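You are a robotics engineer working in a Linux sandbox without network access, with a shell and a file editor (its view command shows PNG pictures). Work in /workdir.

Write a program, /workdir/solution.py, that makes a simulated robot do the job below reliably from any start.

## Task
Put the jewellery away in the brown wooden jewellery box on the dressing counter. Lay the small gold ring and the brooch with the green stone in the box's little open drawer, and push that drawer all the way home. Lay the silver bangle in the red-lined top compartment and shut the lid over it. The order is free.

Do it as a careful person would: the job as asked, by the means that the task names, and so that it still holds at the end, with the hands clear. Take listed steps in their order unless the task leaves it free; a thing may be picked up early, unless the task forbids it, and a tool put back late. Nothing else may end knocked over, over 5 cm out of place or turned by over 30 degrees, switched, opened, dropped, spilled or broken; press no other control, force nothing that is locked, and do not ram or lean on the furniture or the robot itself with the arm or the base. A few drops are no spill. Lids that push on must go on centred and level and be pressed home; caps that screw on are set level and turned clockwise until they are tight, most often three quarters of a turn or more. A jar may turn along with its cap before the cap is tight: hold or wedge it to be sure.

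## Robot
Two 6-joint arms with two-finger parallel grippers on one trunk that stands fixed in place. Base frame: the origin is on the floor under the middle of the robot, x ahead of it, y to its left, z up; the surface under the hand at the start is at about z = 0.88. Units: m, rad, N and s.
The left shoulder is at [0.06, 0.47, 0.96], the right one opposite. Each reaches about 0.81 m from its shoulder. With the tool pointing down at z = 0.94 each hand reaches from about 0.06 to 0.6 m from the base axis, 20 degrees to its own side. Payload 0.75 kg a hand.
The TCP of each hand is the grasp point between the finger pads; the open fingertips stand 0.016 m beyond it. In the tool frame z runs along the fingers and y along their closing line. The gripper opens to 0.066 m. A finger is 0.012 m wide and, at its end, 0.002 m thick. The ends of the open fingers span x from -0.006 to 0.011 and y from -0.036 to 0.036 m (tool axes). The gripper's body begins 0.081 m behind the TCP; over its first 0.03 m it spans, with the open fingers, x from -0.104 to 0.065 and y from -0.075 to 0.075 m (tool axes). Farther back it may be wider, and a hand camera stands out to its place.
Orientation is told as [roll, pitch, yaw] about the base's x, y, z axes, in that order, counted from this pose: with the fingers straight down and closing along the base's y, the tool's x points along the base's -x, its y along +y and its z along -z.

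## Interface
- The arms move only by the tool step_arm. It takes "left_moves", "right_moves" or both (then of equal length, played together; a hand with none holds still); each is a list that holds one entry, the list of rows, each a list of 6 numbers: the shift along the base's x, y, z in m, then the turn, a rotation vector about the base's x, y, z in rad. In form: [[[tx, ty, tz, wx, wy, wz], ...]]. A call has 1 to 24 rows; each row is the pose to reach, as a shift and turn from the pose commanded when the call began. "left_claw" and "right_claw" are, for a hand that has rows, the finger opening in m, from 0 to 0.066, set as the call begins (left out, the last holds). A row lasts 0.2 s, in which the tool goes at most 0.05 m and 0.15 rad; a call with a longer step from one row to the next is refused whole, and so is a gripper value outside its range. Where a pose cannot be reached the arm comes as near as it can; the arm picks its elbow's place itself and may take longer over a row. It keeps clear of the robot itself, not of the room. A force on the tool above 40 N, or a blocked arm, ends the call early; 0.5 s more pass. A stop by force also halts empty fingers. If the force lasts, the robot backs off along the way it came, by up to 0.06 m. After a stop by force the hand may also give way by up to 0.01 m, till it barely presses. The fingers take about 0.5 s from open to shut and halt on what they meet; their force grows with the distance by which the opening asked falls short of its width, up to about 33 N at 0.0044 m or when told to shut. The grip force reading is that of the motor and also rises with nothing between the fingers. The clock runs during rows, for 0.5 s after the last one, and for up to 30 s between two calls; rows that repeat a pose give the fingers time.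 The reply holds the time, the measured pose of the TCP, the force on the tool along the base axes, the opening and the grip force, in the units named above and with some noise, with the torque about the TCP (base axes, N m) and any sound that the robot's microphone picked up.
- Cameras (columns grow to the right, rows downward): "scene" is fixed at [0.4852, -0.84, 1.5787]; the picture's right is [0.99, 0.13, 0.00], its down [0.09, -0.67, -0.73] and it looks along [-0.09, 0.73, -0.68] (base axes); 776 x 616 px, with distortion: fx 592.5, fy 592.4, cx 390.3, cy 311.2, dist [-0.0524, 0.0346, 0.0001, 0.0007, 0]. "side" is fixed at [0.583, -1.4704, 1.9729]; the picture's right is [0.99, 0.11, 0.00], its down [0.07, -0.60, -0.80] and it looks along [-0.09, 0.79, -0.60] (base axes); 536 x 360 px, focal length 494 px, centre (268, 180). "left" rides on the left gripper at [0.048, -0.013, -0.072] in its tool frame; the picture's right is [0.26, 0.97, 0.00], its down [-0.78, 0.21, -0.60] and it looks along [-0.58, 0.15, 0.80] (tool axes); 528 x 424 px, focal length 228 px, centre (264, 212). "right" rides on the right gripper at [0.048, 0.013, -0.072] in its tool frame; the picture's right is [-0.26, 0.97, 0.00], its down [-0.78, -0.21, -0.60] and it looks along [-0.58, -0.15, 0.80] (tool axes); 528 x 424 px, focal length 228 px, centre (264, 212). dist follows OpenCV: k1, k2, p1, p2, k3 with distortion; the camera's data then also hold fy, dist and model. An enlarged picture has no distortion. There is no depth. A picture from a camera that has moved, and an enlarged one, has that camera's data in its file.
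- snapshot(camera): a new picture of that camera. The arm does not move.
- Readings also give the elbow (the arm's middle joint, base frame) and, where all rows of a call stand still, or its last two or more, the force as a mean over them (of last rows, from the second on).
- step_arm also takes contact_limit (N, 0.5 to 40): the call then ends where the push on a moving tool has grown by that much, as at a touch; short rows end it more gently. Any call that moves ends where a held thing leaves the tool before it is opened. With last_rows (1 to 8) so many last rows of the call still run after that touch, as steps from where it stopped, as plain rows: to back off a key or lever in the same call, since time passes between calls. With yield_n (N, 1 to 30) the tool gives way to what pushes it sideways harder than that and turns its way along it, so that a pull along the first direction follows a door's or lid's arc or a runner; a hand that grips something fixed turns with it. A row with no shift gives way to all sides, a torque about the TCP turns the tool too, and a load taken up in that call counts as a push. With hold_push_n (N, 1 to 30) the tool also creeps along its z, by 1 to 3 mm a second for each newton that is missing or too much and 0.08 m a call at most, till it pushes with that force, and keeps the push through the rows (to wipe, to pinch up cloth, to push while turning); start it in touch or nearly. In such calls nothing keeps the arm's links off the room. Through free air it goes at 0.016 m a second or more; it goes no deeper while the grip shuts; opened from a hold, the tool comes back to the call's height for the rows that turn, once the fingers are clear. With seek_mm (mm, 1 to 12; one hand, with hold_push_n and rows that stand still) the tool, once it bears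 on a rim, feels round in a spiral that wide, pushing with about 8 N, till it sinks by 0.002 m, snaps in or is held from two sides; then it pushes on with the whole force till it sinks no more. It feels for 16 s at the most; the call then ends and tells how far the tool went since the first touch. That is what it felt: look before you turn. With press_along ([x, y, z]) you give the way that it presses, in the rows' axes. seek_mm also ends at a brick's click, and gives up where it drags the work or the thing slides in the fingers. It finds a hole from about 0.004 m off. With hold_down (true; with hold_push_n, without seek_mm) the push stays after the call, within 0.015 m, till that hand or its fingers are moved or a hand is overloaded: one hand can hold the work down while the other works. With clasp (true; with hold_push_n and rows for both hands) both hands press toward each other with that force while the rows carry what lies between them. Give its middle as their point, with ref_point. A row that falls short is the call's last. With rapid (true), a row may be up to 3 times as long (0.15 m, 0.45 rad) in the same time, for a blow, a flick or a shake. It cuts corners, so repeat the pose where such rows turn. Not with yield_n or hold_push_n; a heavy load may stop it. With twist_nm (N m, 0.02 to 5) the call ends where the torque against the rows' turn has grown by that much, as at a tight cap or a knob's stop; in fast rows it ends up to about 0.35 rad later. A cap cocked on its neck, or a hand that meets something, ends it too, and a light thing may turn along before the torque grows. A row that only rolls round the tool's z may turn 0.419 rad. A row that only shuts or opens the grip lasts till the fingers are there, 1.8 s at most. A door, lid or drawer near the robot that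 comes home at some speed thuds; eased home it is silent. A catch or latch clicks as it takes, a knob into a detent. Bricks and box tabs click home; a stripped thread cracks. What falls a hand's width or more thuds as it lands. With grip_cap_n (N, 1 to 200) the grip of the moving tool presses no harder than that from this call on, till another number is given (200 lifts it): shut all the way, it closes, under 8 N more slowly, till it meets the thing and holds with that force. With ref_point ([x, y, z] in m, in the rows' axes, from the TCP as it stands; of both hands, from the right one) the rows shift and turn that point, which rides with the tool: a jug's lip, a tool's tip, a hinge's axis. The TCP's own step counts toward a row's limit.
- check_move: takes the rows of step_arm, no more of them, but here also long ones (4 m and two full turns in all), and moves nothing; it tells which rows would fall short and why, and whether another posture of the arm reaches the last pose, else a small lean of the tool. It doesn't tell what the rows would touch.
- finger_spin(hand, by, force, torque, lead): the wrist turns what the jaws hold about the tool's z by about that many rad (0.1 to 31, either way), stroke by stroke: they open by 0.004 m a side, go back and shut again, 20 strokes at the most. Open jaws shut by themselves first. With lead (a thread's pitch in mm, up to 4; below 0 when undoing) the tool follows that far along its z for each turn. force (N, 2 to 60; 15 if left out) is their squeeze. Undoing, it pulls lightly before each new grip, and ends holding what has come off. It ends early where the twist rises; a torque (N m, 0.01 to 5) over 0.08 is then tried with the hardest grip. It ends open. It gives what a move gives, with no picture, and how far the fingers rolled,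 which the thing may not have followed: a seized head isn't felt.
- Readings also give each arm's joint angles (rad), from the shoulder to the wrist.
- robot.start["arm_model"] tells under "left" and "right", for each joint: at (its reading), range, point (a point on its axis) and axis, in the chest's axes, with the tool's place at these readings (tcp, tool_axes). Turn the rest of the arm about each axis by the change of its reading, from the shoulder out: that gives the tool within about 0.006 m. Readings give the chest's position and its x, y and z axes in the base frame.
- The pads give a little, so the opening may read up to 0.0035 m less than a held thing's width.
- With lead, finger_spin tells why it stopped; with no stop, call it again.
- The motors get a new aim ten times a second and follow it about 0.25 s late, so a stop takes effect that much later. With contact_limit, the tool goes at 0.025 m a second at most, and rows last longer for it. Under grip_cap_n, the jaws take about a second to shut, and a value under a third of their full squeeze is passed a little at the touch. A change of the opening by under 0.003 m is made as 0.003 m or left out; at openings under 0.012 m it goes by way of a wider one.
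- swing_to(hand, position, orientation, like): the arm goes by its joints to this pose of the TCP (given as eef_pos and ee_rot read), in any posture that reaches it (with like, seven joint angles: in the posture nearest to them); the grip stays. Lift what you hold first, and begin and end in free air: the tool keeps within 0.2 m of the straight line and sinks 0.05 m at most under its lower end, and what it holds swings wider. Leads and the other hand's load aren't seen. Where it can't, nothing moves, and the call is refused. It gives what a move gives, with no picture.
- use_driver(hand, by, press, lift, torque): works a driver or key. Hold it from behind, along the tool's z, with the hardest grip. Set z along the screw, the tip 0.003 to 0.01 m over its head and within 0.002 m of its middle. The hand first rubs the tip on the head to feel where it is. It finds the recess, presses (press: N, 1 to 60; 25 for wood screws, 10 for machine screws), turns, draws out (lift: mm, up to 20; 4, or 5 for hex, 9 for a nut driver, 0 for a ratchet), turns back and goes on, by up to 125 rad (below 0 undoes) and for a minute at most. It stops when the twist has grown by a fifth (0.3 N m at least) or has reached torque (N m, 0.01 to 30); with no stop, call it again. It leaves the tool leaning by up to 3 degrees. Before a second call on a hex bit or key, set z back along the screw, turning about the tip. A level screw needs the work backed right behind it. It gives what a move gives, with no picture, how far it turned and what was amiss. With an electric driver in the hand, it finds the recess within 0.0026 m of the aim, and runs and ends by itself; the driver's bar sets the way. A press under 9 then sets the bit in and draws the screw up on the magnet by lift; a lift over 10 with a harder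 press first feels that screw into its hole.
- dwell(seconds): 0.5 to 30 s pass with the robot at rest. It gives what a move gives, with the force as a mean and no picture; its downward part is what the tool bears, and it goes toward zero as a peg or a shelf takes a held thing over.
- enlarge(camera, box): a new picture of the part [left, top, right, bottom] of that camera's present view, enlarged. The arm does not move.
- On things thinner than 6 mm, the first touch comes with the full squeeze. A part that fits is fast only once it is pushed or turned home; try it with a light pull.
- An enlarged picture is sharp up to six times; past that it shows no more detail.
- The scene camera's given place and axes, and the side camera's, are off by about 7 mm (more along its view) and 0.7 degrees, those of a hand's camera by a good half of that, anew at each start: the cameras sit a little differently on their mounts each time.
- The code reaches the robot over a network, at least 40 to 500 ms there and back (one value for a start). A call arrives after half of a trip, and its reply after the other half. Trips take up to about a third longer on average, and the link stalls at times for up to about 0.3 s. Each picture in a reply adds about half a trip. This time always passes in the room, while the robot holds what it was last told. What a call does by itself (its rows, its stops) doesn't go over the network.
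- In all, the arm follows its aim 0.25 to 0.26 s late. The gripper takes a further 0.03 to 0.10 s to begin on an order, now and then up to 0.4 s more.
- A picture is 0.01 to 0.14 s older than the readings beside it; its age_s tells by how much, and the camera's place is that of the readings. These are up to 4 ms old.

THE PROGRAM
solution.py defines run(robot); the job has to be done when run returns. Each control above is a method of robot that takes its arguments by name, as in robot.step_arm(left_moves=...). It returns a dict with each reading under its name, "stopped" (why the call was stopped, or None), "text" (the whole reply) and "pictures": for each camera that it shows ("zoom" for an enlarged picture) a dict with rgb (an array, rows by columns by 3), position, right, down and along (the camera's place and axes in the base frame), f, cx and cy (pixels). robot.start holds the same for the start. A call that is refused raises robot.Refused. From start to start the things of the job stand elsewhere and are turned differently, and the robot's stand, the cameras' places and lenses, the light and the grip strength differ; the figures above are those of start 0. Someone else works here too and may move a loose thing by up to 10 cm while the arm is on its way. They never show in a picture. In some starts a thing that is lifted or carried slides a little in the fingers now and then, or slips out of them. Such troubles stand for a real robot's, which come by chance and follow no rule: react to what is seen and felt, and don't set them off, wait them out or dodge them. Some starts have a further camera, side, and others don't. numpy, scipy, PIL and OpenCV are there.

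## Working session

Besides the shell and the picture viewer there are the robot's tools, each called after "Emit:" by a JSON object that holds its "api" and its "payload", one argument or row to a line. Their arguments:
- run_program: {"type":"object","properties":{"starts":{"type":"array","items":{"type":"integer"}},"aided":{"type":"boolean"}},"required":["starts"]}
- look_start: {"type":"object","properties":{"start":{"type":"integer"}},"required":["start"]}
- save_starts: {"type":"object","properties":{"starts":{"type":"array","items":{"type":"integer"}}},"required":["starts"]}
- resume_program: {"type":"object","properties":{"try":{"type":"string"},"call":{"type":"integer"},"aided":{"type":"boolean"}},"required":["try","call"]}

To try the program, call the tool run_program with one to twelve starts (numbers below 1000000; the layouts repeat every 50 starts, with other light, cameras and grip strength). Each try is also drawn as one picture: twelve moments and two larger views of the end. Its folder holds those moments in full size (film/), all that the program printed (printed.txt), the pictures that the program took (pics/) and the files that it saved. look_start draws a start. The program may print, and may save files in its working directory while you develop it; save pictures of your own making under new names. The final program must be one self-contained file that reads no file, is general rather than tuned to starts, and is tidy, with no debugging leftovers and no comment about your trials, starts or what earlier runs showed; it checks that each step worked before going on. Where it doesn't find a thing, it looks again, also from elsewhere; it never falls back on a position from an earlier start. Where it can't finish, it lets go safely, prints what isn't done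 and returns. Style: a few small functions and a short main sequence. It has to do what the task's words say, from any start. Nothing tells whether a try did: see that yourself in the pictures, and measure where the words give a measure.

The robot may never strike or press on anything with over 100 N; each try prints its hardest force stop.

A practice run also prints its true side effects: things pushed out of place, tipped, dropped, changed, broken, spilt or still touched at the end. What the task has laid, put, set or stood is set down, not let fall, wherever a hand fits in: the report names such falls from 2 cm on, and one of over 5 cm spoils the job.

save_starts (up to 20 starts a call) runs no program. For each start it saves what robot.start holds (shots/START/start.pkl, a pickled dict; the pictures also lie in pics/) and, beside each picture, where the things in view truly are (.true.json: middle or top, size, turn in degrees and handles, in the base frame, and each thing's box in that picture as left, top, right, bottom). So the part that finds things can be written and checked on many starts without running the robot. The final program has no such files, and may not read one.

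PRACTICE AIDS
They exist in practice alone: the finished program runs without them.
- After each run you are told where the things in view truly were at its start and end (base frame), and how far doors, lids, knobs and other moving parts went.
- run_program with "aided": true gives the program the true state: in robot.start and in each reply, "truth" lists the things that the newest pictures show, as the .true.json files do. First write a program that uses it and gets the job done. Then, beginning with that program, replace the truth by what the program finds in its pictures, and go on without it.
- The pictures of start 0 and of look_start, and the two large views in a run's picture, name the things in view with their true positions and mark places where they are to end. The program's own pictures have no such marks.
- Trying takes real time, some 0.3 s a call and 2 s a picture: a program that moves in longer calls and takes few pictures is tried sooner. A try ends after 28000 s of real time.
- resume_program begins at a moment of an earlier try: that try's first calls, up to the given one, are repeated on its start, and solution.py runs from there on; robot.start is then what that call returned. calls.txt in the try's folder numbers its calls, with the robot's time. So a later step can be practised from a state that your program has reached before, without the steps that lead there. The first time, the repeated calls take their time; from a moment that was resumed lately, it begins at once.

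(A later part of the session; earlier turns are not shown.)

```bash
cd /workdir && cat src/90_main.py; cat devsol.py tracer.py t24.py
```

```text
# ---------------------------------------------------------------- the job

PIECES = (BANGLE, BROOCH, RING)


def candidates(view, box, kind, around, taken):
    """Where a piece may lie near a point, on the counter or in or on the box: [(score, place), ...], best first."""
    found = []
    for height in (0.002, DRAWER_FLOOR, LID_TOP if box.covered else TOP_FLOOR):
        if height < 0.005 or box.distance(around) < 0.1:
            for score, spot in spot_piece(view, kind, np.r_[around[:2], COUNTER + height + kind.half], (0.13, 0.13)):
                rests = abs(box.height_under(spot) - height) < 0.004 and (height > 0.005 or box.distance(spot) > kind.radius - 0.004)
                if rests and all(norm(spot - box.world(other)) > 0.02 for other in taken):
                    found.append((score, spot - kind.half * UP))
    return sorted(found, key=lambda pair: -pair[0])


class Job:
    """What is known: the room, where the loose pieces were last seen, and where in the box the others lie."""

    def __init__(self, robot):
        self.robot, self.arms = robot, [Arm(robot, "right"), Arm(robot, "left")]
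        self.arms[0].other, self.arms[1].other = self.arms[::-1]
        self.room, self.loose, self.laid = None, {}, {}

    def park(self, arm):
        if not arm.parked:
            arm.move(find_path(arm, self.room, arm.rest) if self.room else [arm.rest], learn=False)

    def fixed_view(self):
        for arm in self.arms:
            self.park(arm)
        return make_view(self.robot.snapshot(camera="scene")["pictures"]["scene"])

    def survey(self):
        """Find the box, and at first the clutter, with the fixed camera."""
        view = self.fixed_view()
        if self.room:
            box = self.room.box
            likes = [box, replace(box, lid=0.0), replace(box, lid=LID_UP), replace(box, drawer=0.03)]
            guesses = likes + [search_box(view, like, 0.61) for like in likes]
        else:
            guesses = [search_box(view, Box(0, 0, 0), np.pi)]
        box, share = max((fit_box(view, guess) for guess in guesses), key=lambda fit: fit[1])
        if share < 0.45:
            raise Trouble("the box is not to be seen")
        self.room = self.room.having(box) if self.room else Room(view, box)

    def inspect_box(self, arm, guesses=()):
        box = self.room.box
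        view = view_from(arm, self.room, box.world([0.03, 0, 0.04]), (0.26, 0.33, 0.4), box.axes @ [0.2, 0, 0.98])
        self.room.box = arm.see_box(view, [box, *guesses])
        return arm.place_view(view, arm.error)

    def use(self, arm):
        """Get the other arm out of the way, and let this one learn where it is."""
        self.park(arm.other)
        if not arm.knows_box:
            self.inspect_box(arm)

    def leads(self, kind):
        """Places worth a close look for a piece: where it was, what the fixed camera takes for jewellery, the rest."""
        if kind in self.loose:
            yield self.loose[kind]
        view, middle = self.fixed_view(), np.array([0.47, 0, COUNTER + 0.007])
        found = [pair for other in PIECES if other not in self.laid
                 for pair in spot_piece(view, other, middle, (0.25, 0.65), 0.0015)[:3]]
        yield from (spot for _, spot in sorted(found, key=lambda pair: -pair[0]))
        yield self.room.box.world([0, 0, 0])
        yield from grid(self.room.front + np.array([0.12, 0.28]), [-0.4, -0.2, 0, 0.2, 0.4], [COUNTER])

    def look_at(self, place):
        """The nearer arm, and its view of a place."""
        arm = min(self.arms, key=lambda arm: norm(arm.base - place) + 0.15 * arm.parked)
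        self.use(arm)
        if norm(self.room.box.local(place)[:2] - [0.03, 0]) < 0.09:
            return arm, self.inspect_box(arm)
        toward = (arm.base - place) * [0.5, 0.5, 0] + UP
        return arm, view_from(arm, self.room, place, (0.2, 0.26, 0.34), toward / norm(toward))

    def find(self, kind):
        """Look with a hand till a piece is seen in an enlarged picture, noting others that lie about. Returns the view."""
        visited = []
        for lead in self.leads(kind):
            if any(norm(lead - other) < 0.08 for other in visited[1:]):
                continue
            visited.append(lead)
            arm, view = self.look_at(lead)
            found = {other: candidates(view, self.room.box, other, lead, self.laid.values())
                     for other in PIECES if other not in self.laid}
            seen = {other: pairs[0][1] for other, pairs in found.items() if pairs and pairs[0][0] > 0.7}
            for _, place in found[kind][:3]:
                seen[kind] = sight(arm.look(view.frame(place, kind.radius + 0.025)), kind, place, 0.012, 0.4)
                if seen[kind] is not None:
                    self.loose.update(seen)
                    self.room.flatten(seen)
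                    return view
        raise Trouble(f"the {kind.name} is not to be seen")

    def stow(self, kind):
        """Bring a piece into the box, by way of the counter if need be, and see it lying there."""
        for _ in range(4):
            view, room = self.find(kind), self.room
            if is_home(room.box, kind, self.loose[kind]):
                self.laid[kind] = room.box.local(self.loose.pop(kind))
                return
            others = [place for other, place in self.loose.items() if other is not kind]
            arm, middle, R, spot = choose_grip(self.arms, room, kind, self.loose[kind], view, homes(room.box, kind, self.laid), others)
            self.use(arm)
            take(arm, room, kind, self.loose[kind], middle, R)
            places = homes(room.box, kind, self.laid) if spot is None else spot[None]
            self.loose[kind] = (lay_in_box if places[0, 2] > COUNTER else set_on_counter)(arm, room, places)
        raise Trouble(f"the {kind.name} does not get into the box")

    def shut_lid(self):
        if self.room.box.lid > 0.35:
            arm, *how = choose_lid_hold(self.arms, self.room)
            self.use(arm)
            lower_lid(arm, self.room, *how)
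            self.inspect_box(arm, [replace(self.room.box, lid=angle) for angle in (0.3, LID_UP)])
        if self.room.box.lid > 0.35:
            raise Trouble("the lid is still open")

    def shut_drawer(self):
        """One hand pushes the drawer while the other holds the box down by its lid."""
        for arm in sorted(self.arms, key=lambda arm: arm.parked):
            self.use(arm)
        arm, push, hold = choose_shutting(self.arms, self.room)
        self.park(arm)
        hold_down(arm.other, self.room, *hold)
        push_drawer(arm, self.room, *push)
        arm.other.lift(HOVER)
        self.use(arm)
        self.inspect_box(arm, [replace(self.room.box, drawer=out) for out in (0.012, 0.03, DRAWER_OUT)])
        if self.room.box.drawer > 0.003 or self.room.box.lid > 0.07:
            raise Trouble("the drawer or the lid is not home")

    def back_off(self):
        """Raise the hands, and set down on the counter what one of them still holds."""
        for arm in self.arms:
            if not arm.parked:
                arm.lift(HOVER)
                arm.reset_aim()
            if arm.load and arm.opening < 0.003:
                self.loose[arm.load.kind], arm.load = np.r_[arm.pose()[0][:2], COUNTER], None
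            if arm.load:
                kind = arm.load.kind
                self.loose[kind] = set_on_counter(arm, self.room, staging_places(self.room, [arm], self.loose.values()))

    def attempt(self, step):
        """Do a step, after a trouble again from a fresh look. Tells whether it was done."""
        for number in range(6):
            try:
                if number:
                    self.back_off()
                if number or not self.room:
                    self.survey()
                step()
                return True
            except (Trouble, self.robot.Refused) as trouble:
                print(f"Trouble: {trouble}.")
        return False

    def withdraw(self):
        if any(arm.load for arm in self.arms):
            raise Trouble("a hand is not empty")
        for arm in self.arms:
            self.park(arm)


def run(robot):
    job = Job(robot)
    steps = {"lay the bangle in the top": partial(job.stow, BANGLE),
             "shut the lid": job.shut_lid,
             "lay the brooch in the drawer": partial(job.stow, BROOCH),
             "lay the ring in the drawer": partial(job.stow, RING),
             "shut the drawer": job.shut_drawer}
    for arm in job.arms:
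        arm.reset_aim()
    for name in list(steps):
        if not job.attempt(steps[name]):
            break
        del steps[name]
    job.attempt(job.withdraw)
    print("Not done: " + "; ".join(steps) + "." if steps else "The jewellery is put away.")
import sys,shutil,importlib.util; sys.path.insert(0,'/workdir')
import dev,traceback
def load(path):
    sp=importlib.util.spec_from_file_location('sol',path);m=importlib.util.module_from_spec(sp);sys.modules['sol']=m;sp.loader.exec_module(m);return m
def run(robot):
    shutil.copy('/workdir/sol.py','sol_used.py');sol=load('sol_used.py');r=dev.Logged(robot)
    load_trace=importlib.util.spec_from_file_location('tr','/workdir/tracer.py');t=importlib.util.module_from_spec(load_trace);load_trace.loader.exec_module(t)
    t.install(sol,r,open('trace.txt','w'))
    try: sol.run(r)
    except Exception: print(traceback.format_exc()[-900:])
"""wraps sol's functions to write a trace (dev only)"""
import numpy as np,time,traceback,pickle
def install(sol,r,out):
    np.set_printoptions(precision=1,suppress=True,linewidth=220)
    mm=lambda v:(np.asarray(v)*1e3).round(1)
    def log(*a): print('%3d %5.1f'%(r.n,r.last['clock']),*a,file=out,flush=True)
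    def wrap(o,name,after=None,before=None):
        if not hasattr(o,name): return
        f=getattr(o,name)
        def g(*a,**k):
            if before: before(*a,**k)
            try: v=f(*a,**k)
            except sol.Trouble as t:
                if not hasattr(t,'told'): log('TROUBLE in',name,t);t.told=1
                raise
            if after: after(v,*a,**k)
            return v
        setattr(o,name,g)
    def tr(name):
        t=r.truth.get(name);return '' if not t else ('T',mm(t['centre']),'tilt %s'%t.get('tilt'),t.get('now',''))
    def trbox():
        T=r.truth
        if 'jewellery box' not in T: return ''
        return 'T',mm(T['jewellery box']['centre'][:2]),(T['jewellery box']['yaw']-90)%360,T.get('jewellery box drawer',{}).get('now'),T.get('jewellery box lid',{}).get('now')
    def box(b): return mm([b.x,b.y]),'yaw %.1f drawer %.1f lid %.1f'%(np.degrees(b.yaw)%360,b.drawer*1e3,np.degrees(b.lid))
    def ang(R):
        y,p,x=sol.Rotation.from_matrix(R@sol.DOWN).as_euler('ZXY',degrees=True);return '(yaw %.0f roll %.0f pitch %.0f)'%(y,p,x)
    st={'shares':[],'spots':[]}
    def heard(v,a,*x,**k):
        for l in r.last['text'].split('\n'):
            if l.startswith('heard'): log('HEARD',l)
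    wrap(sol.Arm,'send',heard)
    wrap(sol.Arm,'move',lambda v,a,path,*x,**k:log('    mv',a.name[0],len(path),'tip',mm(a.pose()[0]),'e',mm(a.pose()[0]-a.pose(path[-1])[0]),'F',np.round(r.last[a.name+'_contact_force']),'bear %.1f bend %.2f'%(a.bearing,a.q[2])))
    wrap(sol.Arm,'grip',lambda v,a,w:w or log('    grip',a.opening,r.last[a.name+'_finger_force']))
    wrap(sol.Arm,'see_box',lambda v,a,*x,**k:log('  see_box',a.name[0],st['shares'],'dtip',mm(a.pose()[0]-st['p']),*box(v),*trbox()),lambda a,*x,**k:st.update(p=a.pose()[0],shares=[]))
    wrap(sol,'fit_outline',lambda v,*a,**k:st['shares'].append(round(float(v[2]),2)))
    wrap(sol,'fit_box',lambda v,*a,**k:log('box',*box(v[0]),'share %.2f'%v[1],*trbox()))
    wrap(sol,'spot_piece',lambda v,*a,**k:st['spots'].extend(v))
    top=lambda:[(round(s,2),mm(p).round().astype(int).tolist()) for s,p in sorted(st['spots'],key=lambda x:-x[0])[:2]]
    clear=lambda *a,**k:st.update(spots=[])
    wrap(sol,'candidates',lambda v,view,b,kind,*a:log('  cand',kind.name,[(round(s,2),mm(p).round().astype(int).tolist()) for s,p in v[:2]],*tr(kind.name)[:2]))
    wrap(sol,'sight',lambda v,view,kind,place,*a:log('  sight',kind.name,None if v is None else mm(v-place),top()[:1],*tr(kind.name)),clear)
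    wrap(sol,'feel',lambda v,a,p,*x,**k:log('  feel off',None if v is None else mm(v-p)))
    wrap(sol,'cheapest',lambda v,c,what:c.min()>2.5 and log('  cost',what,'%.1f'%c.min()))
    wrap(sol,'take',lambda v,a,*x:log('took',mm(a.load.middle),a.opening),lambda a,room,kind,place,middle,R:log('TAKE',a.name,kind.name,mm(place),mm(middle[1]),ang(R)))
    wrap(sol,'choose_laying',lambda v,a,room,*x:log('LAY',a.name,mm(v[0]),'local',mm(room.box.local(v[0])),ang(v[1]),'askew %.0f'%np.degrees(v[2])))
    wrap(sol,'push_drawer',None,lambda a,room,across,f,l:log('DRAWER',a.name,across,ang(f),ang(l)))
    wrap(sol,'hold_down',None,lambda a,room,p,R:log('HOLD',a.name,mm(room.box.local(p)),ang(R)))
    wrap(sol,'lower_lid',None,lambda a,room,across,R:log('LID',a.name,across,ang(R)))
    for n in('find_path','lay_in_box','set_on_counter','check_hold'): wrap(sol,n)
    for n in('survey','stow','shut_lid','shut_drawer','find'): wrap(sol.Job,n)
    def keep(job,*a):
        for o in(job,*job.arms): o.robot=None
        pickle.dump(job,open('ck_%03d.pkl'%r.n,'wb'))
        for o in(job,*job.arms): o.robot=r
    wrap(sol.Job,'attempt',None,keep)
"""offline: the whole plan on true layouts"""
from t11 import *
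import pickle
C=[];ch=sol.cheapest
def c2(c,w): C.append(round(float(c.min()),1));return ch(c,w)
sol.cheapest=c2
sol.snags=lambda view,kind,place,ways:np.zeros(len(ways))
LOG=[]
def goto(arm,room,q,tag):
    t=time.time()
    try: path=find_path(arm,room,q)
    except Trouble as e:
        print('   PATH',tag,e);arm.reading=q.copy();return ''
    full=np.r_[[arm.q],path];dense=np.array([np.interp(np.linspace(0,len(full)-1,150),range(len(full)),k) for k in full.T]).T
    pts,rad,mar=arm.balls(dense,arm.opening,.007);gap=(room.distance(pts)-rad).min(-1);gb=(room.box.distance(pts)-rad).min(-1);tip=arm.pose(dense)[0]
    far=(norm(tip-tip[0])>.04)&(norm(tip-tip[-1])>.04)
    LOG.append(dict(tag=tag,arm=arm.name,tip=tip,gap=gap,gb=gb,far=far,load=bool(arm.load),box=room.box.state,front=room.front,t=time.time()-t,q=dense))
    arm.reading=q.copy()
    return ' [gap %d z %d edge %d]'%(1e3*gap[far].min() if far.any() else 99,1e3*(tip[:,2].max()-COUNTER),1e3*(tip[:,0].min()-room.front))
def look(arm,room,place,s):
    goto(arm.other,room,arm.other.rest,(s,'park')) if not arm.other.parked else 0
    arm.opening=OPEN;box=room.box
    if place is None or norm(box.local(place)[:2]-[.03,0])<.09: q=viewpoint(arm,room,box.world([.03,0,.04]),(.26,.33,.4),box.axes@[.2,0,.98])
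    else:
        toward=(arm.base-place)*[.5,.5,0]+UP;q=viewpoint(arm,room,place,(.2,.26,.34),toward/norm(toward))
    C.pop();goto(arm,room,q,(s,'view'))
def stow(s,arms,room,pieces,kind,laid):
    place=pieces.pop(kind);o=kind.name[:2]+':'
    for _ in range(3):
        look(min(arms,key=lambda a:norm(a.base-place)+.15*a.parked),room,place,s)
        arm,middle,R,spot=choose_grip(arms,room,kind,place,None,homes(room.box,kind,laid),list(pieces.values()));tot=C.pop()
        if not arm.other.parked: goto(arm.other,room,arm.other.rest,(s,'park'))
        arm.opening=kind.width+SPARE;p=resting_tip(kind,place,R,middle);goto(arm,room,arm.joints(p+HOVER*UP,R),(s,'take'))
        arm.opening=kind.width;arm.load=Load(kind,middle*[0,1,0]+(place+kind.half*UP-p)@R*[1,0,1],R.T)
        place,R2,askew=choose_laying(arm,room,homes(room.box,kind,laid) if spot is None else spot[None]);c=C.pop()
        p=resting_tip(kind,place,R2,arm.load.middle,askew);boxed=place[2]>COUNTER+.005
        pts,rad,_=arm.balls(arm.joints(p,R2),kind.width+RELEASE,.003);g=(room.box.distance(pts)-rad).min()
        o+=' %s%.0f>%s %.1f/g%d/a%d'%(arm.name[0].upper(),tot,'home' if spot is None else 'lid' if boxed else '(%d,%d)'%tuple(place[:2]*1e3),c,min(g*1e3,99),np.degrees(askew))
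        o+=goto(arm,room,arm.joints(p+(HOVER+.02*boxed)*UP,R2),(s,'carry'+kind.name));arm.load=None
        if spot is None: laid[kind]=room.box.local(place);look(arm,room,None,s);return o
    return o+' FAIL'
if __name__=='__main__':
  for s in eval(sys.argv[1]):
    arms,room,pieces=world(s);laid={};o=[];t=time.time()
    try:
        o.append(stow(s,arms,room,pieces,BANGLE,laid))
        a,ac,R=choose_lid_hold(arms,room);o.append('lid %s%.0f'%(a.name[0],C.pop()))
        if not a.other.parked: goto(a.other,room,a.other.rest,(s,'park'))
        a.opening=STRADDLE;goto(a,room,a.joints(astride_lid(room.box,room.box.lid-.13,ac,R)-.045*R[:,2],R),(s,'lid'))
        room.box.lid=0;a.reading=a.joints(astride_lid(room.box,0,ac,R)+HOVER*UP,R);look(a,room,None,s)
        for k in(BROOCH,RING): o.append(stow(s,arms,room,pieces,k,laid))
        a,push,hold=choose_shutting(arms,room);o.append('dr %s%.0f'%(a.name[0],C.pop()))
        if not a.parked: goto(a,room,a.rest,(s,'park'))
        b=a.other;a.opening=b.opening=0;goto(b,room,b.joints(hold[0]+HOVER*UP,hold[1]),(s,'hold'));b.reading=b.joints(*hold)
        goto(a,room,a.joints(beside_drawer(room.box,push[0],push[1])+.008*room.box.axes[:,0]+(HOVER+.01)*UP,push[1]),(s,'push'))
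    except Trouble as e: o.append(str(e))
    print(s,' | '.join(o),'%ds'%(time.time()-t),flush=True)
  pickle.dump(LOG,open(sys.argv[2],'wb'))
```

```bash
cd /workdir && cat t11.py t4.py t22.py exp.py dev.py; ls runs | tail -20; ls runs/012_start12 runs/012_start12/pics | head -80
```

```text
from sol import *
import sol
from t4 import load
import time,sys
np.set_printoptions(precision=2,suppress=True,linewidth=190)
class R_: pass
def world(s):
    d,T=load(s);r=R_();r.start=d
    arms=[Arm(r,h) for h in('right','left')];arms[0].other,arms[1].other=arms[::-1]
    for a in arms: a.reading=a.rest.copy()
    t=T['jewel box'];box=Box(*t['top'][:2],np.radians(t['yaw']-90))
    pieces={k:np.array(T[k.name]['centre'])*[1,1,0]+[0,0,.884] for k in(RING,BROOCH,BANGLE)}
    rx=T['ring']['centre'][0];ry=T['ring']['centre'][1]
    def fs(view,box,cells):
        y=cells[0,:,1];return rx-.325,np.where(abs(y-ry-.425)<.045,rx-.052,rx-.055)
    sol.free_strip=fs
    room=Room(None,box);room.flatten(pieces)
    return arms,room,pieces
def ang(R):
    y,p,x=Rotation.from_matrix(R@DOWN).as_euler('ZXY',degrees=True);return '(%.0f %.0f %.0f)'%(y,p,x)
if __name__=='__main__':
 C=[];ch=sol.cheapest
 def c2(c,w): C.append(round(float(c.min()),1));return ch(c,w)
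 sol.cheapest=c2
 for s in range(int(sys.argv[1]),int(sys.argv[2])):
    arms,room,pieces=world(s);t=time.time();C.clear()
    try:
        a,ac,R=choose_lid_hold(arms,room);o=['lid',a.name[0],ac,ang(R)]
        room.box.lid=0;a,push,hold=choose_shutting(arms,room)
        o+=['push',a.name[0],push[0],ang(push[1]),ang(push[2]),'hold',room.box.local(hold[0])[:2]*1e3,'lean %.0f'%np.degrees(np.arccos(-hold[1][2,2])),'bend %.2f'%a.other.joints(*hold)[2]]
    except Trouble as e: o=[e]
    print(s,C,*o,round(time.time()-t),flush=True)
import pickle,json,glob
from vis0 import *
from xlib import rz
from mont import mont
np.set_printoptions(precision=2,suppress=True,linewidth=170)
def load(s):
    d=pickle.load(open(f'shots/{s}/start.pkl','rb'));T={}
    for f in glob.glob(f'shots/{s}/pics/*.true.json'):
        for t in json.load(open(f))['things']: T[t['name']]=t
    return d,T
if __name__=='__main__':
  ims=[]
  for s in range(40):
    d,T=load(s);c=d['pictures']['scene'];cam=Cam(c)
    K=np.array([[c['f'],0,c['cx']-.5],[0,c['fy'],c['cy']-.5],[0,0,1]]);cam.rgb=cv2.undistort(c['rgb'],K,c['dist'])
    ctr=np.array(T['ring']['centre'])+[-.015,-.02,0]
    y,x=np.meshgrid(np.arange(.11,-.11,-.001),np.arange(.08,-.08,-.001))
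    uv=(cam.proj(ctr+np.dstack([x,y,0*x]))-.5).astype(np.float32)
    im=cv2.remap(cam.rgb,uv[...,0],uv[...,1],cv2.INTER_CUBIC)[:,:,::-1].copy();cv2.putText(im,str(s),(3,155),0,.5,(255,0,0),2);ims.append(im)
    if s%3 or 'jewel box' not in T: continue
    B=rz(np.radians(T['jewel box']['yaw']-90));o=np.array(T['jewel box']['top'])-[0,0,.039]
    H,W=cam.rgb.shape[:2];g=np.dstack(np.meshgrid(np.arange(W)+.5,np.arange(H)+.5)).reshape(-1,2)
    lab=cast(box_parts(),(cam.p-o)@B,cam.rays(g)@B)[1].reshape(H,W)
    gb,rg,a=woodness(cam.rgb)
    out=[]
    for l in(1,2):
        m=cv2.erode((lab==l).astype(np.uint8),np.ones((11,11)))>0
        out+=[np.percentile(v[m],[10,50,90]) if m.any() else None for v in(gb,rg)]+[np.percentile(a[m].max(1),[10,50,90]).round() if m.any() else None]
    print(s,*out)
  cv2.imwrite('v/a.png',mont(ims,8))
import sys,exp,dev,numpy as np
run,n=sys.argv[1],int(sys.argv[2])
sol,job=exp.rebuild(run,n,None)
np.set_printoptions(precision=1,suppress=True,linewidth=200)
arm=job.arms[int(sys.argv[3])];box=job.room.box
pts,rad=arm.balls(arm.q,arm.opening,0.005);d=box.distance(pts)
hand,r0=sol.hand_balls(arm.opening,0.005);r0=np.r_[r0,np.full(8,.03)]
for j in np.argsort(d-r0)[:8]: print(j,hand[min(j,len(hand)-1)]*1e3,'local',box.local(pts[j])*1e3,'gap %.1f'%((d-r0)[j]*1e3))
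print('tip',box.local(arm.pose()[0])*1e3,arm.q)
c=dev.calls(run)
print(c[n][2]['text'][:1500])
import sys; sys.path.insert(0,'/workdir')
import importlib.util,numpy as np,dev
def load(path):
    sp=importlib.util.spec_from_file_location('sol',path);m=importlib.util.module_from_spec(sp);sys.modules['sol']=m;sp.loader.exec_module(m);return m
def rebuild(run,n,robot):
    """replay an old run's own code up to call n, hand its Job the live robot"""
    sol=load(f'/workdir/runs/{run}/sol_used.py');r=dev.Replay(run);r.c=r.c[:n+1];J=[]
    init=sol.Job.__init__
    def i2(s,*a): init(s,*a);J.append(s)
    sol.Job.__init__=i2
    try: sol.run(r)
    except dev.End: pass
    job=J[0];job.robot=robot
    for a in job.arms: a.robot=robot
    return sol,job
"""development harness: logs every call so a run can be replayed offline"""
import pickle,zlib,time,numpy as np
class Logged:
    def __init__(s,robot):
        s._r=robot;s.start=robot.start;s.Refused=robot.Refused;s._f=open('calls.pkl','wb');s.n=0;s.last=robot.start;s.truth={}
        s._put('start',{},robot.start)
    def _put(s,name,kw,o):
        pickle.dump((name,kw,o),s._f);s._f.flush()
        if isinstance(o,dict):
            if 'clock' in o: s.last=o
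            for t in o.get('truth') or []: s.truth[t['name']]=t
    def __getattr__(s,name):
        f=getattr(s._r,name)
        def call(**kw):
            try:o=f(**kw)
            except s.Refused as e:
                s._put(name,kw,str(e));raise
            s.n+=1;s._put(name,kw,o);return o
        return call
def calls(run):
    f=open(f'/workdir/runs/{run}/calls.pkl','rb');out=[]
    while True:
        try:out.append(pickle.load(f))
        except EOFError:return out
class End(BaseException):pass
class Replay:
    class Refused(Exception):pass
    def __init__(s,run):
        s.c=calls(run);s.start=s.c[0][2];s.n=0;s.last=s.start;s.truth={t['name']:t for t in s.start.get('truth') or []}
    def __getattr__(s,name):
        def call(**kw):
            s.n+=1
            if s.n>=len(s.c) or s.c[s.n][0]!=name: raise End(f'{s.n} {name}')
            o=s.c[s.n][2]
            if isinstance(o,str): raise s.Refused(o)
            if 'clock' in o: s.last=o
            for t in o.get('truth') or []: s.truth[t['name']]=t
            return o
        return call
007_start0
007_start14
007_start7
008_start14
009_start0
009_start14
009_start22
010_start0
011_start0
011_start1
011_start15
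011_start29
011_start38
011_start7
012_start1
012_start12
012_start15
012_start16
012_start29
012_start38
runs/012_start12:
__pycache__
calls.pkl
calls.txt
ck_002.pkl
ck_092.pkl
ck_102.pkl
ck_187.pkl
ck_259.pkl
ck_294.pkl
film
film.png
pics
printed.txt
sol_used.py
solution.py
trace.txt

runs/012_start12/pics:
000_left.json
000_left.png
000_right.json
000_right.png
000_scene.json
000_scene.png
000_side.json
000_side.png
006_scene.json
006_scene.png
007_scene.json
007_scene.png
012_right.json
012_right.png
016_right.json
016_right.png
017_zoom.json
017_zoom.png
018_zoom.json
018_zoom.png
019_zoom.json
019_zoom.png
022_right.json
022_right.png
023_zoom.json
023_zoom.png
029_right.json
029_right.png
031_right.json
031_right.png
036_right.json
036_right.png
054_right.json
054_right.png
055_zoom.json
055_zoom.png
060_left.json
060_left.png
066_left.json
066_left.png
071_left.json
071_left.png
077_left.json
077_left.png
090_left.json
090_left.png
098_left.json
098_left.png
101_left.json
101_left.png
109_left.json
109_left.png
110_zoom.json
110_zoom.png
123_left.json
123_left.png
128_right.json
128_right.png
129_zoom.json
129_zoom.png
133_right.json
```

```bash
cd /workdir && for s in 12 16; do echo == $s; awk '/HOLD/{f=1} f' runs/012_start$s/trace.txt | cut -c1-190 | head -60; done; cat shots/0/*scene*.true.json 2>/dev/null | head -5; ls shots/0 shots/0/*
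```

```text
== 12
260 366.1 HOLD right [-0.  30.  79.6] (yaw 37 roll 0 pitch -25)
261 373.0     grip 0.0 24.1
262 377.6     mv r 36 tip [351.6  41.4 995.3] e [0.7 2.  0.7] F [ -8. -18.  -5.] bear -11.4 bend 0.89
263 378.7     mv r 1 tip [350.   40.  970.4] e [-1.   0.6 -2.2] F [10. 21.  2.] bear -7.0 bend 0.97
264 379.5     mv r 1 tip [349.6  40.  968.8] e [-1.3  0.7 -0.8] F [11. 20.  3.] bear -6.2 bend 0.98
265 380.2     mv r 1 tip [349.7  39.8 966.4] e [-1.3  0.4 -0.2] F [ 9. 20.  2.] bear -7.7 bend 0.99
266 381.0     mv r 1 tip [349.7  39.8 962.6] e [-1.3  0.4 -1. ] F [-0. -5.  2.] bear -6.1 bend 1.00
267 381.8     mv r 1 tip [350.1  39.8 961.1] e [-0.9  0.4  0.5] F [2. 4. 8.] bear -0.7 bend 1.00
268 382.6     mv r 1 tip [350.9  40.9 961.1] e [-0.1  1.5  3.5] F [ 4.  8. 12.] bear 2.9 bend 1.01
268 382.6   feel off [ 0.   0.  -1.5]
269 383.3     mv r 1 tip [350.9  41.  961.1] e [ 0.   0.2 -0. ] F [-2. -5.  4.] bear -3.5 bend 1.00
270 384.1     mv r 1 tip [351.2  41.2 961.2] e [0.2 1.8 4.1] F [ 5. 11. 14.] bear 4.8 bend 1.01
271 384.9     mv r 1 tip [351.2  41.2 961.2] e [0.3 1.8 7.1] F [ 4.  9. 14.] bear 5.4 bend 1.02
272 385.6     mv r 1 tip [351.3  41.4 961.3] e [ 0.3  2.  10.1] F [ 4.  9. 16.] bear 7.0 bend 1.02
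272 385.6 DRAWER left 0.055 (yaw 120 roll 15 pitch 45) (yaw 120 roll 15 pitch 45)
273 387.0     grip 0.0 22.1
274 391.0     mv l 36 tip [456.7 122.1 947.2] e [3.1 1.  1.2] F [-10.   8.   2.] bear -7.4 bend 1.55
275 391.0   see_box l [0.86] dtip [1.5 1.  0.1] [364.7  12.5] yaw 27.2 drawer 58.7 lid 0.1 T [360. -11.] 29.0 0.06 -0.0
276 392.3     mv l 1 tip [455.9 120.7 922.3] e [2.8 0.8 1.3] F [3. 1. 6.] bear -2.5 bend 1.58
277 393.0     mv l 1 tip [453.2 120.2 919.1] e [-0.   0.4 -1.9] F [ 5. -1.  3.] bear -5.3 bend 1.59
278 394.0     mv l 1 tip [452.1 119.8 903.7] e [-1.1 -0.   2.7] F [ 3. -0.  5.] bear -3.4 bend 1.60
279 396.9     mv l 7 tip [405.9  96.7 899.3] e [ 5.   3.7 -1.7] F [17. -9. -6.] bear -13.1 bend 1.72
280 397.7     mv l 1 tip [405.6  96.7 899.4] e [ 2.8  2.8 -1.6] F [ 18. -10.  -5.] bear -12.3 bend 1.72
281 398.4     mv l 1 tip [405.2  96.7 899.4] e [ 2.4  2.8 -1.6] F [13. -8. -6.] bear -13.2 bend 1.72
282 399.2     mv l 1 tip [404.3  96.2 899.7] e [ 1.6  2.3 -1.3] F [ -0.   5. -10.] bear -19.3 bend 1.72
283 400.0     mv l 1 tip [402.9  95.  899.9] e [ 2.8  2.4 -1.1] F [  4.   6. -10.] bear -18.6 bend 1.72
284 400.7     mv l 1 tip [400.   92.9 900.1] e [ 2.6  1.7 -0.9] F [17. -7. -6.] bear -13.7 bend 1.72
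285 401.5     mv l 1 tip [396.8  91.1 900. ] e [ 2.1  1.4 -1. ] F [18. -8. -7.] bear -13.9 bend 1.73
286 402.2     mv l 1 tip [395.   90.9 900.1] e [ 2.9  2.4 -0.9] F [17. -6. -6.] bear -13.1 bend 1.74
287 403.0     mv l 1 tip [395.   90.9 900.1] e [ 5.6  3.8 -0.9] F [14. -4. -8.] bear -16.2 bend 1.74
288 403.8     mv l 1 tip [395.2  91.  900.2] e [ 8.5  5.3 -0.8] F [18. -2. -8.] bear -15.2 bend 1.74
288 403.8   feel off [1.7 0.9 0. ]
289 405.4     mv l 2 tip [403.1  92.7 936. ] e [-4.1 -3.5 -0. ] F [ 0. -0. -8.] bear -17.2 bend 1.66
290 406.8     mv r 1 tip [349.5  42.9 994.6] e [-1.8  1.5 -1.7] F [ 0.  0. -8.] bear -15.1 bend 0.93
291 411.3     mv r 36 tip [ 191.3 -614.7 1132.7] e [-0.2  3.9  5. ] F [ 6. -5.  7.] bear -21.0 bend 1.60
292 413.5     mv l 8 tip [ 393.9   79.5 1074.3] e [-6.3 -2.8 -2.2] F [-0. -1. -8.] bear -15.8 bend 0.92
294 414.8   see_box l [0.9, 0.9, 0.61, 0.6] dtip [-0.8 -0.9 -0.6] [365.   12.8] yaw 27.4 drawer 0.0 lid 0.0 T [360. -11.] 29.0 0.0095 -0.0
295 419.9     mv l 36 tip [ 191.7  652.8 1134.4] e [-0.5 -5.2  7.2] F [7. 7. 8.] bear -22.0 bend 1.59
== 16
190 291.5 HOLD right [-0.  30.  77.5] (yaw 17 roll 0 pitch 0)
191 299.8     grip 0.0 19.4
192 303.9     mv r 36 tip [295.6 -73.1 997.7] e [ 3.2 -2.8  5.2] F [-10. -17.  -6.] bear -13.9 bend 1.01
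193 305.0     mv r 1 tip [294.4 -72.5 974.8] e [ 2.  -2.2  4.3] F [3. 4. 5.] bear -5.4 bend 1.08
194 305.9     mv r 1 tip [293.3 -70.5 971.8] e [ 0.9 -0.2  1.3] F [-10. -17.  -6.] bear -14.1 bend 1.07
195 306.8     mv r 1 tip [292.6 -69.7 968.1] e [0.2 0.6 0.6] F [1. 0. 4.] bear -5.9 bend 1.08
196 307.7     mv r 1 tip [292.4 -70.1 965.7] e [-0.   0.2  1.2] F [2. 4. 7.] bear -3.7 bend 1.09
197 308.7     mv r 1 tip [292.9 -69.7 962.8] e [0.5 0.6 1.3] F [3. 3. 7.] bear -3.4 bend 1.09
198 309.6     mv r 1 tip [292.6 -69.8 961.8] e [0.2 0.5 3.3] F [ 7. 12. 17.] bear 5.8 bend 1.10
198 309.6   feel off [0.  0.  1.3]
199 310.5     mv r 1 tip [292.6 -69.9 961.8] e [-0.  -0.1  0. ] F [-2. -4.  6.] bear -3.2 bend 1.10
200 311.4     mv r 1 tip [292.6 -69.8 961.8] e [0.2 0.5 4. ] F [ 8. 11. 17.] bear 6.1 bend 1.10
201 312.3     mv r 1 tip [292.7 -69.8 961.8] e [0.2 0.5 7. ] F [ 6.  9. 19.] bear 7.7 bend 1.11
201 312.3 DRAWER left 0.055 (yaw 180 roll 15 pitch 45) (yaw 180 roll 15 pitch 45)
202 313.8     grip 0.0 19.4
204 324.5     mv l 45 tip [272.   59.5 950.4] e [-3.4 -0.8  4.4] F [-3. 14.  0.] bear -10.6 bend 1.74
205 324.5   see_box l [0.91] dtip [-5.3 -1.6 -0.4] [323.5 -71.6] yaw 86.3 drawer 58.9 lid 0.1 T [323. -62.] 86.0 0.06 -0.0
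206 326.4     mv l 1 tip [276.   58.5 925.6] e [-0.9 -1.6  4.6] F [-1. -4.  6.] bear -4.4 bend 1.76
207 327.3     mv l 1 tip [276.4  59.2 923.7] e [-0.5 -0.9  2.7] F [-2. -2.  6.] bear -4.7 bend 1.76
208 328.4     mv l 1 tip [276.5  60.  902.7] e [-0.4 -0.1  1.7] F [-1. -4.  6.] bear -4.3 bend 1.79
209 331.1     mv l 7 tip [273.    3.3 901.9] e [-0.1  1.9  0.9] F [-5. 20.  3.] bear -8.1 bend 1.54
210 332.0     mv l 1 tip [272.2   3.  899.6] e [-1.  -0.4 -1.4] F [-0. -4.  4.] bear -4.8 bend 1.54
211 332.9     mv l 1 tip [272.1   2.7 899.2] e [-0.9  2.4 -1.8] F [-4. 24.  1.] bear -10.2 bend 1.54
212 333.8     mv l 1 tip [272.2   1.1 899.2] e [-0.6  3.8 -1.8] F [-4. 26.  2.] bear -9.6 bend 1.52
213 334.8     mv l 1 tip [272.3  -1.5 899.3] e [-0.3  4.1 -1.7] F [-7. 25.  1.] bear -10.2 bend 1.51
214 335.7     mv l 1 tip [272.2  -4.8 899.2] e [-0.3  3.8 -1.8] F [-8. 26.  4.] bear -8.5 bend 1.50
215 336.6     mv l 1 tip [272.2  -8.3 899.1] e [-0.   3.3 -1.9] F [-4. 26.  2.] bear -9.2 bend 1.48
216 337.5     mv l 1 tip [272.  -11.7 898.8] e [-0.1  2.9 -2.2] F [-5. 26.  0.] bear -11.0 bend 1.47
216 337.5   feel off None
217 339.2     mv l 2 tip [274.    8.3 933.9] e [ 0.5 -0.1 -2.1] F [  0.   0. -10.] bear -18.3 bend 1.53
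218 340.7     mv r 1 tip [293.8 -69.9 995.6] e [ 1.1 -0.  -1.2] F [ 0. -1. -9.] bear -17.8 bend 1.01
219 347.4     mv r 40 tip [ 184.5 -634.3 1136.2] e [-1.   3.3  5.3] F [ 6. -7.  8.] bear -21.0 bend 1.60
220 349.4     mv l 8 tip [ 293.7    7.6 1069.1] e [ 0.5  0.5 -2.4] F [-0.  2. -9.] bear -16.9 bend 1.04
222 350.9   see_box l [0.42, 0.94, 0.19, 0.22] dtip [1.1 3.9 1.3] [323.3 -73.7] yaw 89.5 drawer 7.5 lid 0.0 T [326. -70.] 91.0 0.0078 -0.0
222 350.9 TROUBLE in shut_drawer the drawer or the lid is not home
223 354.2     mv l 1 tip [ 294.4   12.2 1104.5] e [ 1.2  1.6 -1.1] F [ -9.  19. -12.] bear -14.4 bend 0.92
226 362.4     mv l 36 tip [ 185.4  628.8 1140.1] e [-1.8 -2.   4.8] F [7. 8. 9.] bear -20.9 bend 1.60
227 362.4 box [325.7 -83.2] yaw 91.8 drawer 7.7 lid 0.4 share 0.85 T [326. -70.] 91.0 0.0078 -0.0
227 362.4 box [325.7 -83.2] yaw 91.8 drawer 7.7 lid 0.4 share 0.85 T [326. -70.] 91.0 0.0078 -0.0
227 362.4 box [326.2 -82.6] yaw 91.5 drawer 7.7 lid 85.0 share 0.37 T [326. -70.] 91.0 0.0078 -0.0
227 362.4 box [324.3 -93.3] yaw 88.5 drawer 29.4 lid 0.1 share 0.49 T [326. -70.] 91.0 0.0078 -0.0
227 362.4 box [325.7 -83.2] yaw 91.8 drawer 7.7 lid 0.4 share 0.85 T [326. -70.] 91.0 0.0078 -0.0
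227 362.4 box [325.7 -83.2] yaw 91.8 drawer 7.7 lid 0.4 share 0.85 T [326. -70.] 91.0 0.0078 -0.0
227 362.4 box [369.2  62.7] yaw 92.0 drawer 7.5 lid 85.0 share 0.30 T [326. -70.] 91.0 0.0078 -0.0
227 362.4 box [324.1 -93.9] yaw 88.5 drawer 29.4 lid 0.1 share 0.47 T [326. -70.] 91.0 0.0078 -0.0
227 362.4 HOLD right [-0.  30.  77.5] (yaw 16 roll 0 pitch 0)
228 371.2     grip 0.0 19.5
229 375.1     mv r 36 tip [297.7 -85.3 995. ] e [ 2.  -1.2  2.5] F [-10. -15.  -5.] bear -13.7 bend 1.07
230 376.2     mv r 1 tip [297.6 -84.5 972.5] e [ 1.9 -0.4  2. ] F [3. 2. 6.] bear -4.4 bend 1.13
231 377.1     mv r 1 tip [295.9 -84.3 967.3] e [ 0.2 -0.2 -0.2] F [3. 3. 6.] bear -4.4 bend 1.15
232 378.1     mv r 1 tip [295.6 -83.4 965. ] e [-0.1  0.7  0.5] F [3. 3. 7.] bear -3.3 bend 1.15
233 378.9     mv r 1 tip [295.3 -84.1 961.8] e [-0.4  0.   0.3] F [ 5.  5. 12.] bear 0.9 bend 1.16
234 379.9     mv r 1 tip [295.4 -84.  961.8] e [-0.3  0.1  3.3] F [ 2.  2. 10.] bear 0.4 bend 1.16
234 379.9   feel off [0.  0.  1.3]
235 380.8     mv r 1 tip [295.4 -84.  961.8] e [0. 0. 0.] F [ 7.  8. 12.] bear 1.9 bend 1.16
236 381.7     mv r 1 tip [295.4 -84.  961.8] e [-0.3  0.1  4. ] F [ 0.  0. 11.] bear 1.8 bend 1.16
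237 382.6     mv r 1 tip [295.5 -83.9 961.7] e [-0.2  0.2  6.9] F [ 6.  8. 20.] bear 8.4 bend 1.16
237 382.6 DRAWER left 0.055 (yaw -165 roll 8 pitch 45) (yaw -165 roll 8 pitch 45)
238 384.1     grip 0.0 20.1
240 395.8     mv l 50 tip [266.3   0.2 950.1] e [-1.7 -0.9  4.1] F [-2. 10. -6.] bear -14.8 bend 1.15
shots/0/start.pkl

shots/0:
pics
start.pkl

shots/0/pics:
000_left.json
000_left.png
000_left.true.json
000_right.json
000_right.png
000_right.true.json
000_scene.json
000_scene.png
000_scene.true.json
000_side.json
000_side.png
000_side.true.json
```

```bash
cd /workdir && for s in 38 29 1 15; do echo == $s; awk '/HOLD/{f=1} f' runs/012_start$s/trace.txt | grep -v ' box \[' | awk '/DRAWER/{n++} n==1' | cut -c1-150 | sed -n '1,22p' | grep -v grip; done
```

```text
== 38
224 363.8 DRAWER left 0.055 (yaw -165 roll 15 pitch 45) (yaw -165 roll 15 pitch 45)
227 375.8     mv l 38 tip [271.1 118.1 946.1] e [-0.1 -0.3  0.1] F [-1. 12. -2.] bear -12.2 bend 1.80
228 375.8   see_box l [0.88] dtip [-0.6  0.2 -0.3] [348.8  -0.1] yaw 100.1 drawer 58.5 lid 0.0 T [352.   8.] 100.0 0.06 -0.0
229 377.6     mv l 1 tip [270.1 117.9 919.6] e [-2.   1.  -1.4] F [-1. -1.  5.] bear -6.7 bend 1.83
230 378.8     mv l 1 tip [271.3 117.5 900.3] e [-0.8  0.6 -0.7] F [-2. -3.  6.] bear -5.6 bend 1.85
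231 381.6     mv l 7 tip [282.7  59.4 899.8] e [ 0.4  0.  -1.2] F [-4. 16.  2.] bear -8.9 bend 1.60
232 382.5     mv l 1 tip [283.1  61.4 898.4] e [ 1.1  0.1 -2.6] F [  2. -16.  -5.] bear -12.9 bend 1.61
233 383.5     mv l 1 tip [282.8  58.7 901.5] e [0.3 0.4 0.5] F [-2.  7. -8.] bear -17.4 bend 1.59
234 384.4     mv l 1 tip [283.1  56.8 901.7] e [0.1 1.4 0.7] F [-4. 20.  3.] bear -7.8 bend 1.59
235 385.4     mv l 1 tip [283.5  54.9 901.5] e [-0.   2.5  0.5] F [-6. 20.  2.] bear -8.8 bend 1.57
236 386.3     mv l 1 tip [283.7  51.9 901.6] e [-0.4  2.4  0.6] F [-6. 20.  3.] bear -7.9 bend 1.56
237 387.2     mv l 1 tip [284.4  48.1 901.3] e [-0.2  1.6  0.3] F [-5. 18.  3.] bear -8.3 bend 1.54
238 388.2     mv l 1 tip [284.7  45.5 901.4] e [-0.5  1.9  0.4] F [-6. 20.  3.] bear -7.7 bend 1.53
238 388.2   feel off None
239 390.0     mv l 2 tip [281.6  66.5 936. ] e [ 0.5  0.3 -0. ] F [ 1.  0. -8.] bear -17.2 bend 1.59
240 391.5     mv r 1 tip [317.3  -3.1 993.4] e [-0.9 -0.4 -3.1] F [ 1.  2. -8.] bear -16.1 bend 0.91
241 399.2     mv r 46 tip [ 188.9 -636.1 1134.3] e [0.9 2.9 4. ] F [ 6. -6. 10.] bear -19.9 bend 1.59
242 401.5     mv l 9 tip [ 314.7   55.5 1073.3] e [ 0.5 -0.3  0.4] F [ 0. -1. -7.] bear -15.8 bend 1.08
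244 403.1   see_box l [0.44, 1.0, 0.48, 0.64] dtip [-1.7  2.5  1.3] [349.3  -1.6] yaw 102.7 drawer 9.0 lid 0.0 T [355.   2.] 104.0 0.0095 -0.0
244 403.1 TROUBLE in shut_drawer the drawer or the lid is not home
245 406.1     mv l 1 tip [ 314.6   57.6 1112.5] e [ 0.8 -0.5  0.3] F [ -7.  16. -10.] bear -12.7 bend 0.93
== 29
261 374.0 DRAWER right 0.055 (yaw -15 roll 45 pitch -30) (yaw -15 roll 45 pitch -30)
264 387.8     mv r 68 tip [184.5 182.6 946.6] e [-1.6  0.7  0.6] F [  0. -25.  -1.] bear -8.1 bend 0.82
265 387.8   see_box r [0.99] dtip [-1.1 -1.  -3.9] [321.2 143.4] yaw 141.2 drawer 59.8 lid 0.2 T [324. 136.] 142.0 0.06 -0.0
266 389.4     mv r 1 tip [185.5 181.3 921.8] e [-1.   0.1  0.8] F [-2.  5.  5.] bear -1.8 bend 0.85
267 390.4     mv r 1 tip [186.7 180.6 901.6] e [ 0.2 -0.7  0.6] F [-1.  5.  6.] bear -1.5 bend 0.88
268 393.7     mv r 7 tip [229.5 144.8 893. ] e [-3.6  1.1 -8. ] F [-0. 26. -7.] bear -11.7 bend 1.13
269 394.5     mv r 1 tip [230.  145.  894.2] e [-1.5 -0.  -6.8] F [ -1.  -3. -10.] bear -16.5 bend 1.12
270 395.3     mv r 1 tip [231.8 145.7 899. ] e [ 0.3  0.8 -2. ] F [-0. 11. -7.] bear -13.5 bend 1.12
271 396.4     mv r 1 tip [233.  141.5 899.9] e [-0.8 -1.6 -1.1] F [-0. 12. -6.] bear -12.1 bend 1.14
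272 397.2     mv r 1 tip [233.1 141.3 899.8] e [-3.1  0.1 -1.2] F [-1. 22. -5.] bear -10.7 bend 1.15
273 398.0     mv r 1 tip [234.8 140.1 899.8] e [-3.8  0.8 -1.2] F [-1. 25. -5.] bear -10.7 bend 1.16
274 398.9     mv r 1 tip [236.2 139.1 899.7] e [-4.7  1.7 -1.3] F [-2. 22. -6.] bear -11.0 bend 1.16
275 399.7     mv r 1 tip [236.1 138.9 899.7] e [-7.1  3.3 -1.3] F [-2. 27. -6.] bear -11.5 bend 1.17
275 399.7   feel off [-2.1  1.7  0. ]
276 401.5     mv r 2 tip [228.5 147.1 934.5] e [ 0.9 -1.1 -1.5] F [ 1. -1. -8.] bear -15.2 bend 1.07
277 403.0     mv l 1 tip [301.9 119.3 993.2] e [ 0.6 -0.6 -2.5] F [ 2. -0. -9.] bear -18.8 bend 1.18
278 409.6     mv l 37 tip [ 182.3  640.9 1130.5] e [-0.8 -1.6  0.6] F [ 7.  8. 10.] bear -20.7 bend 1.61
279 412.8     mv r 10 tip [ 266.3  107.7 1069.4] e [ 1.6 -0.2 -0.1] F [ 0.  0. -9.] bear -15.8 bend 0.73
281 414.3   see_box r [0.89, 0.81, 0.56, 0.52] dtip [2.3 0.  0.7] [320.7 143.1] yaw 141.5 drawer 0.0 lid 0.1 T [324. 136.] 142.0 0.0034 -0.0
282 420.5     mv r 36 tip [ 184.4 -623.5 1136.2] e [-4.   1.8  5.6] F [ 6. -6.  9.] bear -19.6 bend 1.60
== 1
285 414.6 DRAWER right 0.055 (yaw 75 roll -15 pitch -45) (yaw 75 roll -15 pitch -45)
288 427.3     mv r 67 tip [216.7 174.8 945.1] e [-0.9  0.3 -0.9] F [ -3. -21.  -0.] bear -7.6 bend 0.95
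289 427.3   see_box r [0.95] dtip [ 3.1 -2.4 -3.4] [356.4 189.8] yaw 163.2 drawer 60.0 lid 0.0 T [359. 191.] 163.0 0.06 -0.0
290 429.1     mv r 1 tip [216.4 174.5 920.7] e [-1.2  0.2 -0.3] F [-0.  5.  6.] bear -1.1 bend 0.99
291 430.1     mv r 1 tip [218.1 174.2 901.6] e [ 0.5 -0.1  0.6] F [-0.  5.  6.] bear -1.0 bend 1.01
292 433.4     mv r 7 tip [263.1 159.6 899.4] e [-11.9   2.6  -1.6] F [-1. 26. -4.] bear -9.1 bend 1.06
293 434.4     mv r 1 tip [263.9 159.2 899.3] e [-9.2  1.7 -1.7] F [ -8. -19.  -1.] bear -8.4 bend 1.06
294 435.3     mv r 1 tip [266.9 158.6 899.6] e [-6.2  1.1 -1.4] F [-10. -26.   0.] bear -8.0 bend 1.05
295 436.2     mv r 1 tip [270.1 157.8 899.2] e [-3.   0.3 -1.8] F [ -9. -17.  -0.] bear -7.9 bend 1.05
296 437.0     mv r 1 tip [270.5 157.7 899.1] e [-2.6  0.2 -1.9] F [-10. -26.  -2.] bear -9.8 bend 1.05
297 437.9     mv r 1 tip [275.  156.6 899.2] e [-1.  -0.1 -1.8] F [-11. -22.   1.] bear -8.6 bend 1.04
298 438.8     mv r 1 tip [278.4 155.6 899.2] e [-0.4 -0.2 -1.8] F [-1. 21. -5.] bear -10.7 bend 1.04
299 439.6     mv r 1 tip [278.5 155.5 899.2] e [-3.2  0.5 -1.8] F [-3. 18. -4.] bear -10.6 bend 1.04
300 440.5     mv r 1 tip [278.6 155.5 899.1] e [-6.   1.5 -1.9] F [-6. 16. -4.] bear -10.2 bend 1.04
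301 441.3     mv r 1 tip [278.5 155.5 899.1] e [-8.9  2.3 -1.9] F [-6. 14. -4.] bear -10.9 bend 1.05
301 441.3   feel off [-4.   1.2  0. ]
302 442.8     mv r 2 tip [278.9 156.2 938.6] e [10.6 -2.8  2.6] F [  0.  -3. -10.] bear -15.8 bend 0.99
303 444.2     mv l 1 tip [369.1 120.9 995. ] e [ 2.4 -2.5  2.1] F [-4.  3. -9.] bear -16.9 bend 1.03
304 450.1     mv l 37 tip [ 190.9  631.4 1136.4] e [-0.4 -4.2  6.9] F [6. 6. 8.] bear -19.3 bend 1.59
304 450.1   cost look there 3.3
306 456.8     mv r 21 tip [ 307.   119.2 1066.1] e [ 9.5 -3.1  3.2] F [10. 23.  5.] bear -6.4 bend 0.68
== 15
253 338.6 DRAWER left 0.055 (yaw -165 roll 0 pitch 45) (yaw -165 roll 8 pitch 45)
256 349.3     mv l 34 tip [234.1 164.8 953.8] e [-1.4  0.8  7.8] F [-3. 12. -0.] bear -15.0 bend 1.89
257 349.3   see_box l [0.85] dtip [-1.8  1.2 -2.4] [290.8  20.2] yaw 90.0 drawer 58.6 lid 0.1 T [289.  33.] 90.0 0.06 -0.0
258 351.0     mv l 1 tip [235.2 162.5 921.2] e [-0.6  0.2  0.2] F [ 0. -4.  6.] bear -8.0 bend 1.91
259 351.9     mv l 1 tip [235.3 161.9 901.6] e [-0.5 -0.4  0.6] F [-2. -5.  7.] bear -7.2 bend 1.92
260 354.7     mv l 7 tip [235.5 101.7 899.2] e [-0.2  2.  -1.8] F [-1. 18.  3.] bear -11.7 bend 1.74
261 355.5     mv l 1 tip [234.6 101.  899.8] e [-1.2 -0.6 -1.2] F [  1. -16.  -4.] bear -13.7 bend 1.76
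262 356.2     mv l 1 tip [234.7  99.  901.3] e [-1.1  0.5  0.3] F [-3. 21.  2.] bear -10.8 bend 1.75
263 357.0     mv l 1 tip [234.5  99.1 901.1] e [-1.3  3.6  0.1] F [-4. 26.  5.] bear -8.2 bend 1.74
264 357.7     mv l 1 tip [234.3  94.8 900.2] e [-1.5  2.3 -0.8] F [-4. 22.  4.] bear -9.7 bend 1.72
265 358.5     mv l 1 tip [233.8  91.6 899.9] e [-2.   2.1 -1.1] F [-3. 23.  2.] bear -11.0 bend 1.71
266 359.3     mv l 1 tip [234.   88.  899.5] e [-1.8  1.4 -1.5] F [-3. 21.  3.] bear -10.4 bend 1.70
267 360.0     mv l 1 tip [234.   85.  899.5] e [-1.8  1.5 -1.5] F [-3. 23.  2.] bear -10.8 bend 1.68
267 360.0   feel off None
268 361.6     mv l 2 tip [235.5 105.4 936.9] e [-0.3 -1.1  0.9] F [ -0.   3. -10.] bear -20.0 bend 1.74
269 362.9     mv r 1 tip [261.4  22.7 996.1] e [0.8 1.2 1.8] F [-0. -2. -7.] bear -14.9 bend 0.86
270 370.3     mv r 49 tip [ 186.1 -642.1 1135.7] e [0.6 2.3 7.1] F [ 6. -5.  6.] bear -21.6 bend 1.58
271 372.5     mv l 8 tip [ 270.3   68.9 1082.5] e [-1.  -0.8  0.1] F [-1.  0. -7.] bear -16.9 bend 1.01
273 373.9   see_box l [0.4, 0.99, 0.37, 0.3] dtip [-1.1  3.2  1.1] [291.   18.4] yaw 93.4 drawer 14.9 lid 0.0 T [293.  25.] 95.0 0.0153 -0.0
273 373.9 TROUBLE in shut_drawer the drawer or the lid is not home
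274 376.3     mv l 1 tip [ 269.4   73.1 1119.1] e [ 0.2  0.8 -0.4] F [ -8.  21. -15.] bear -15.1 bend 0.84
```

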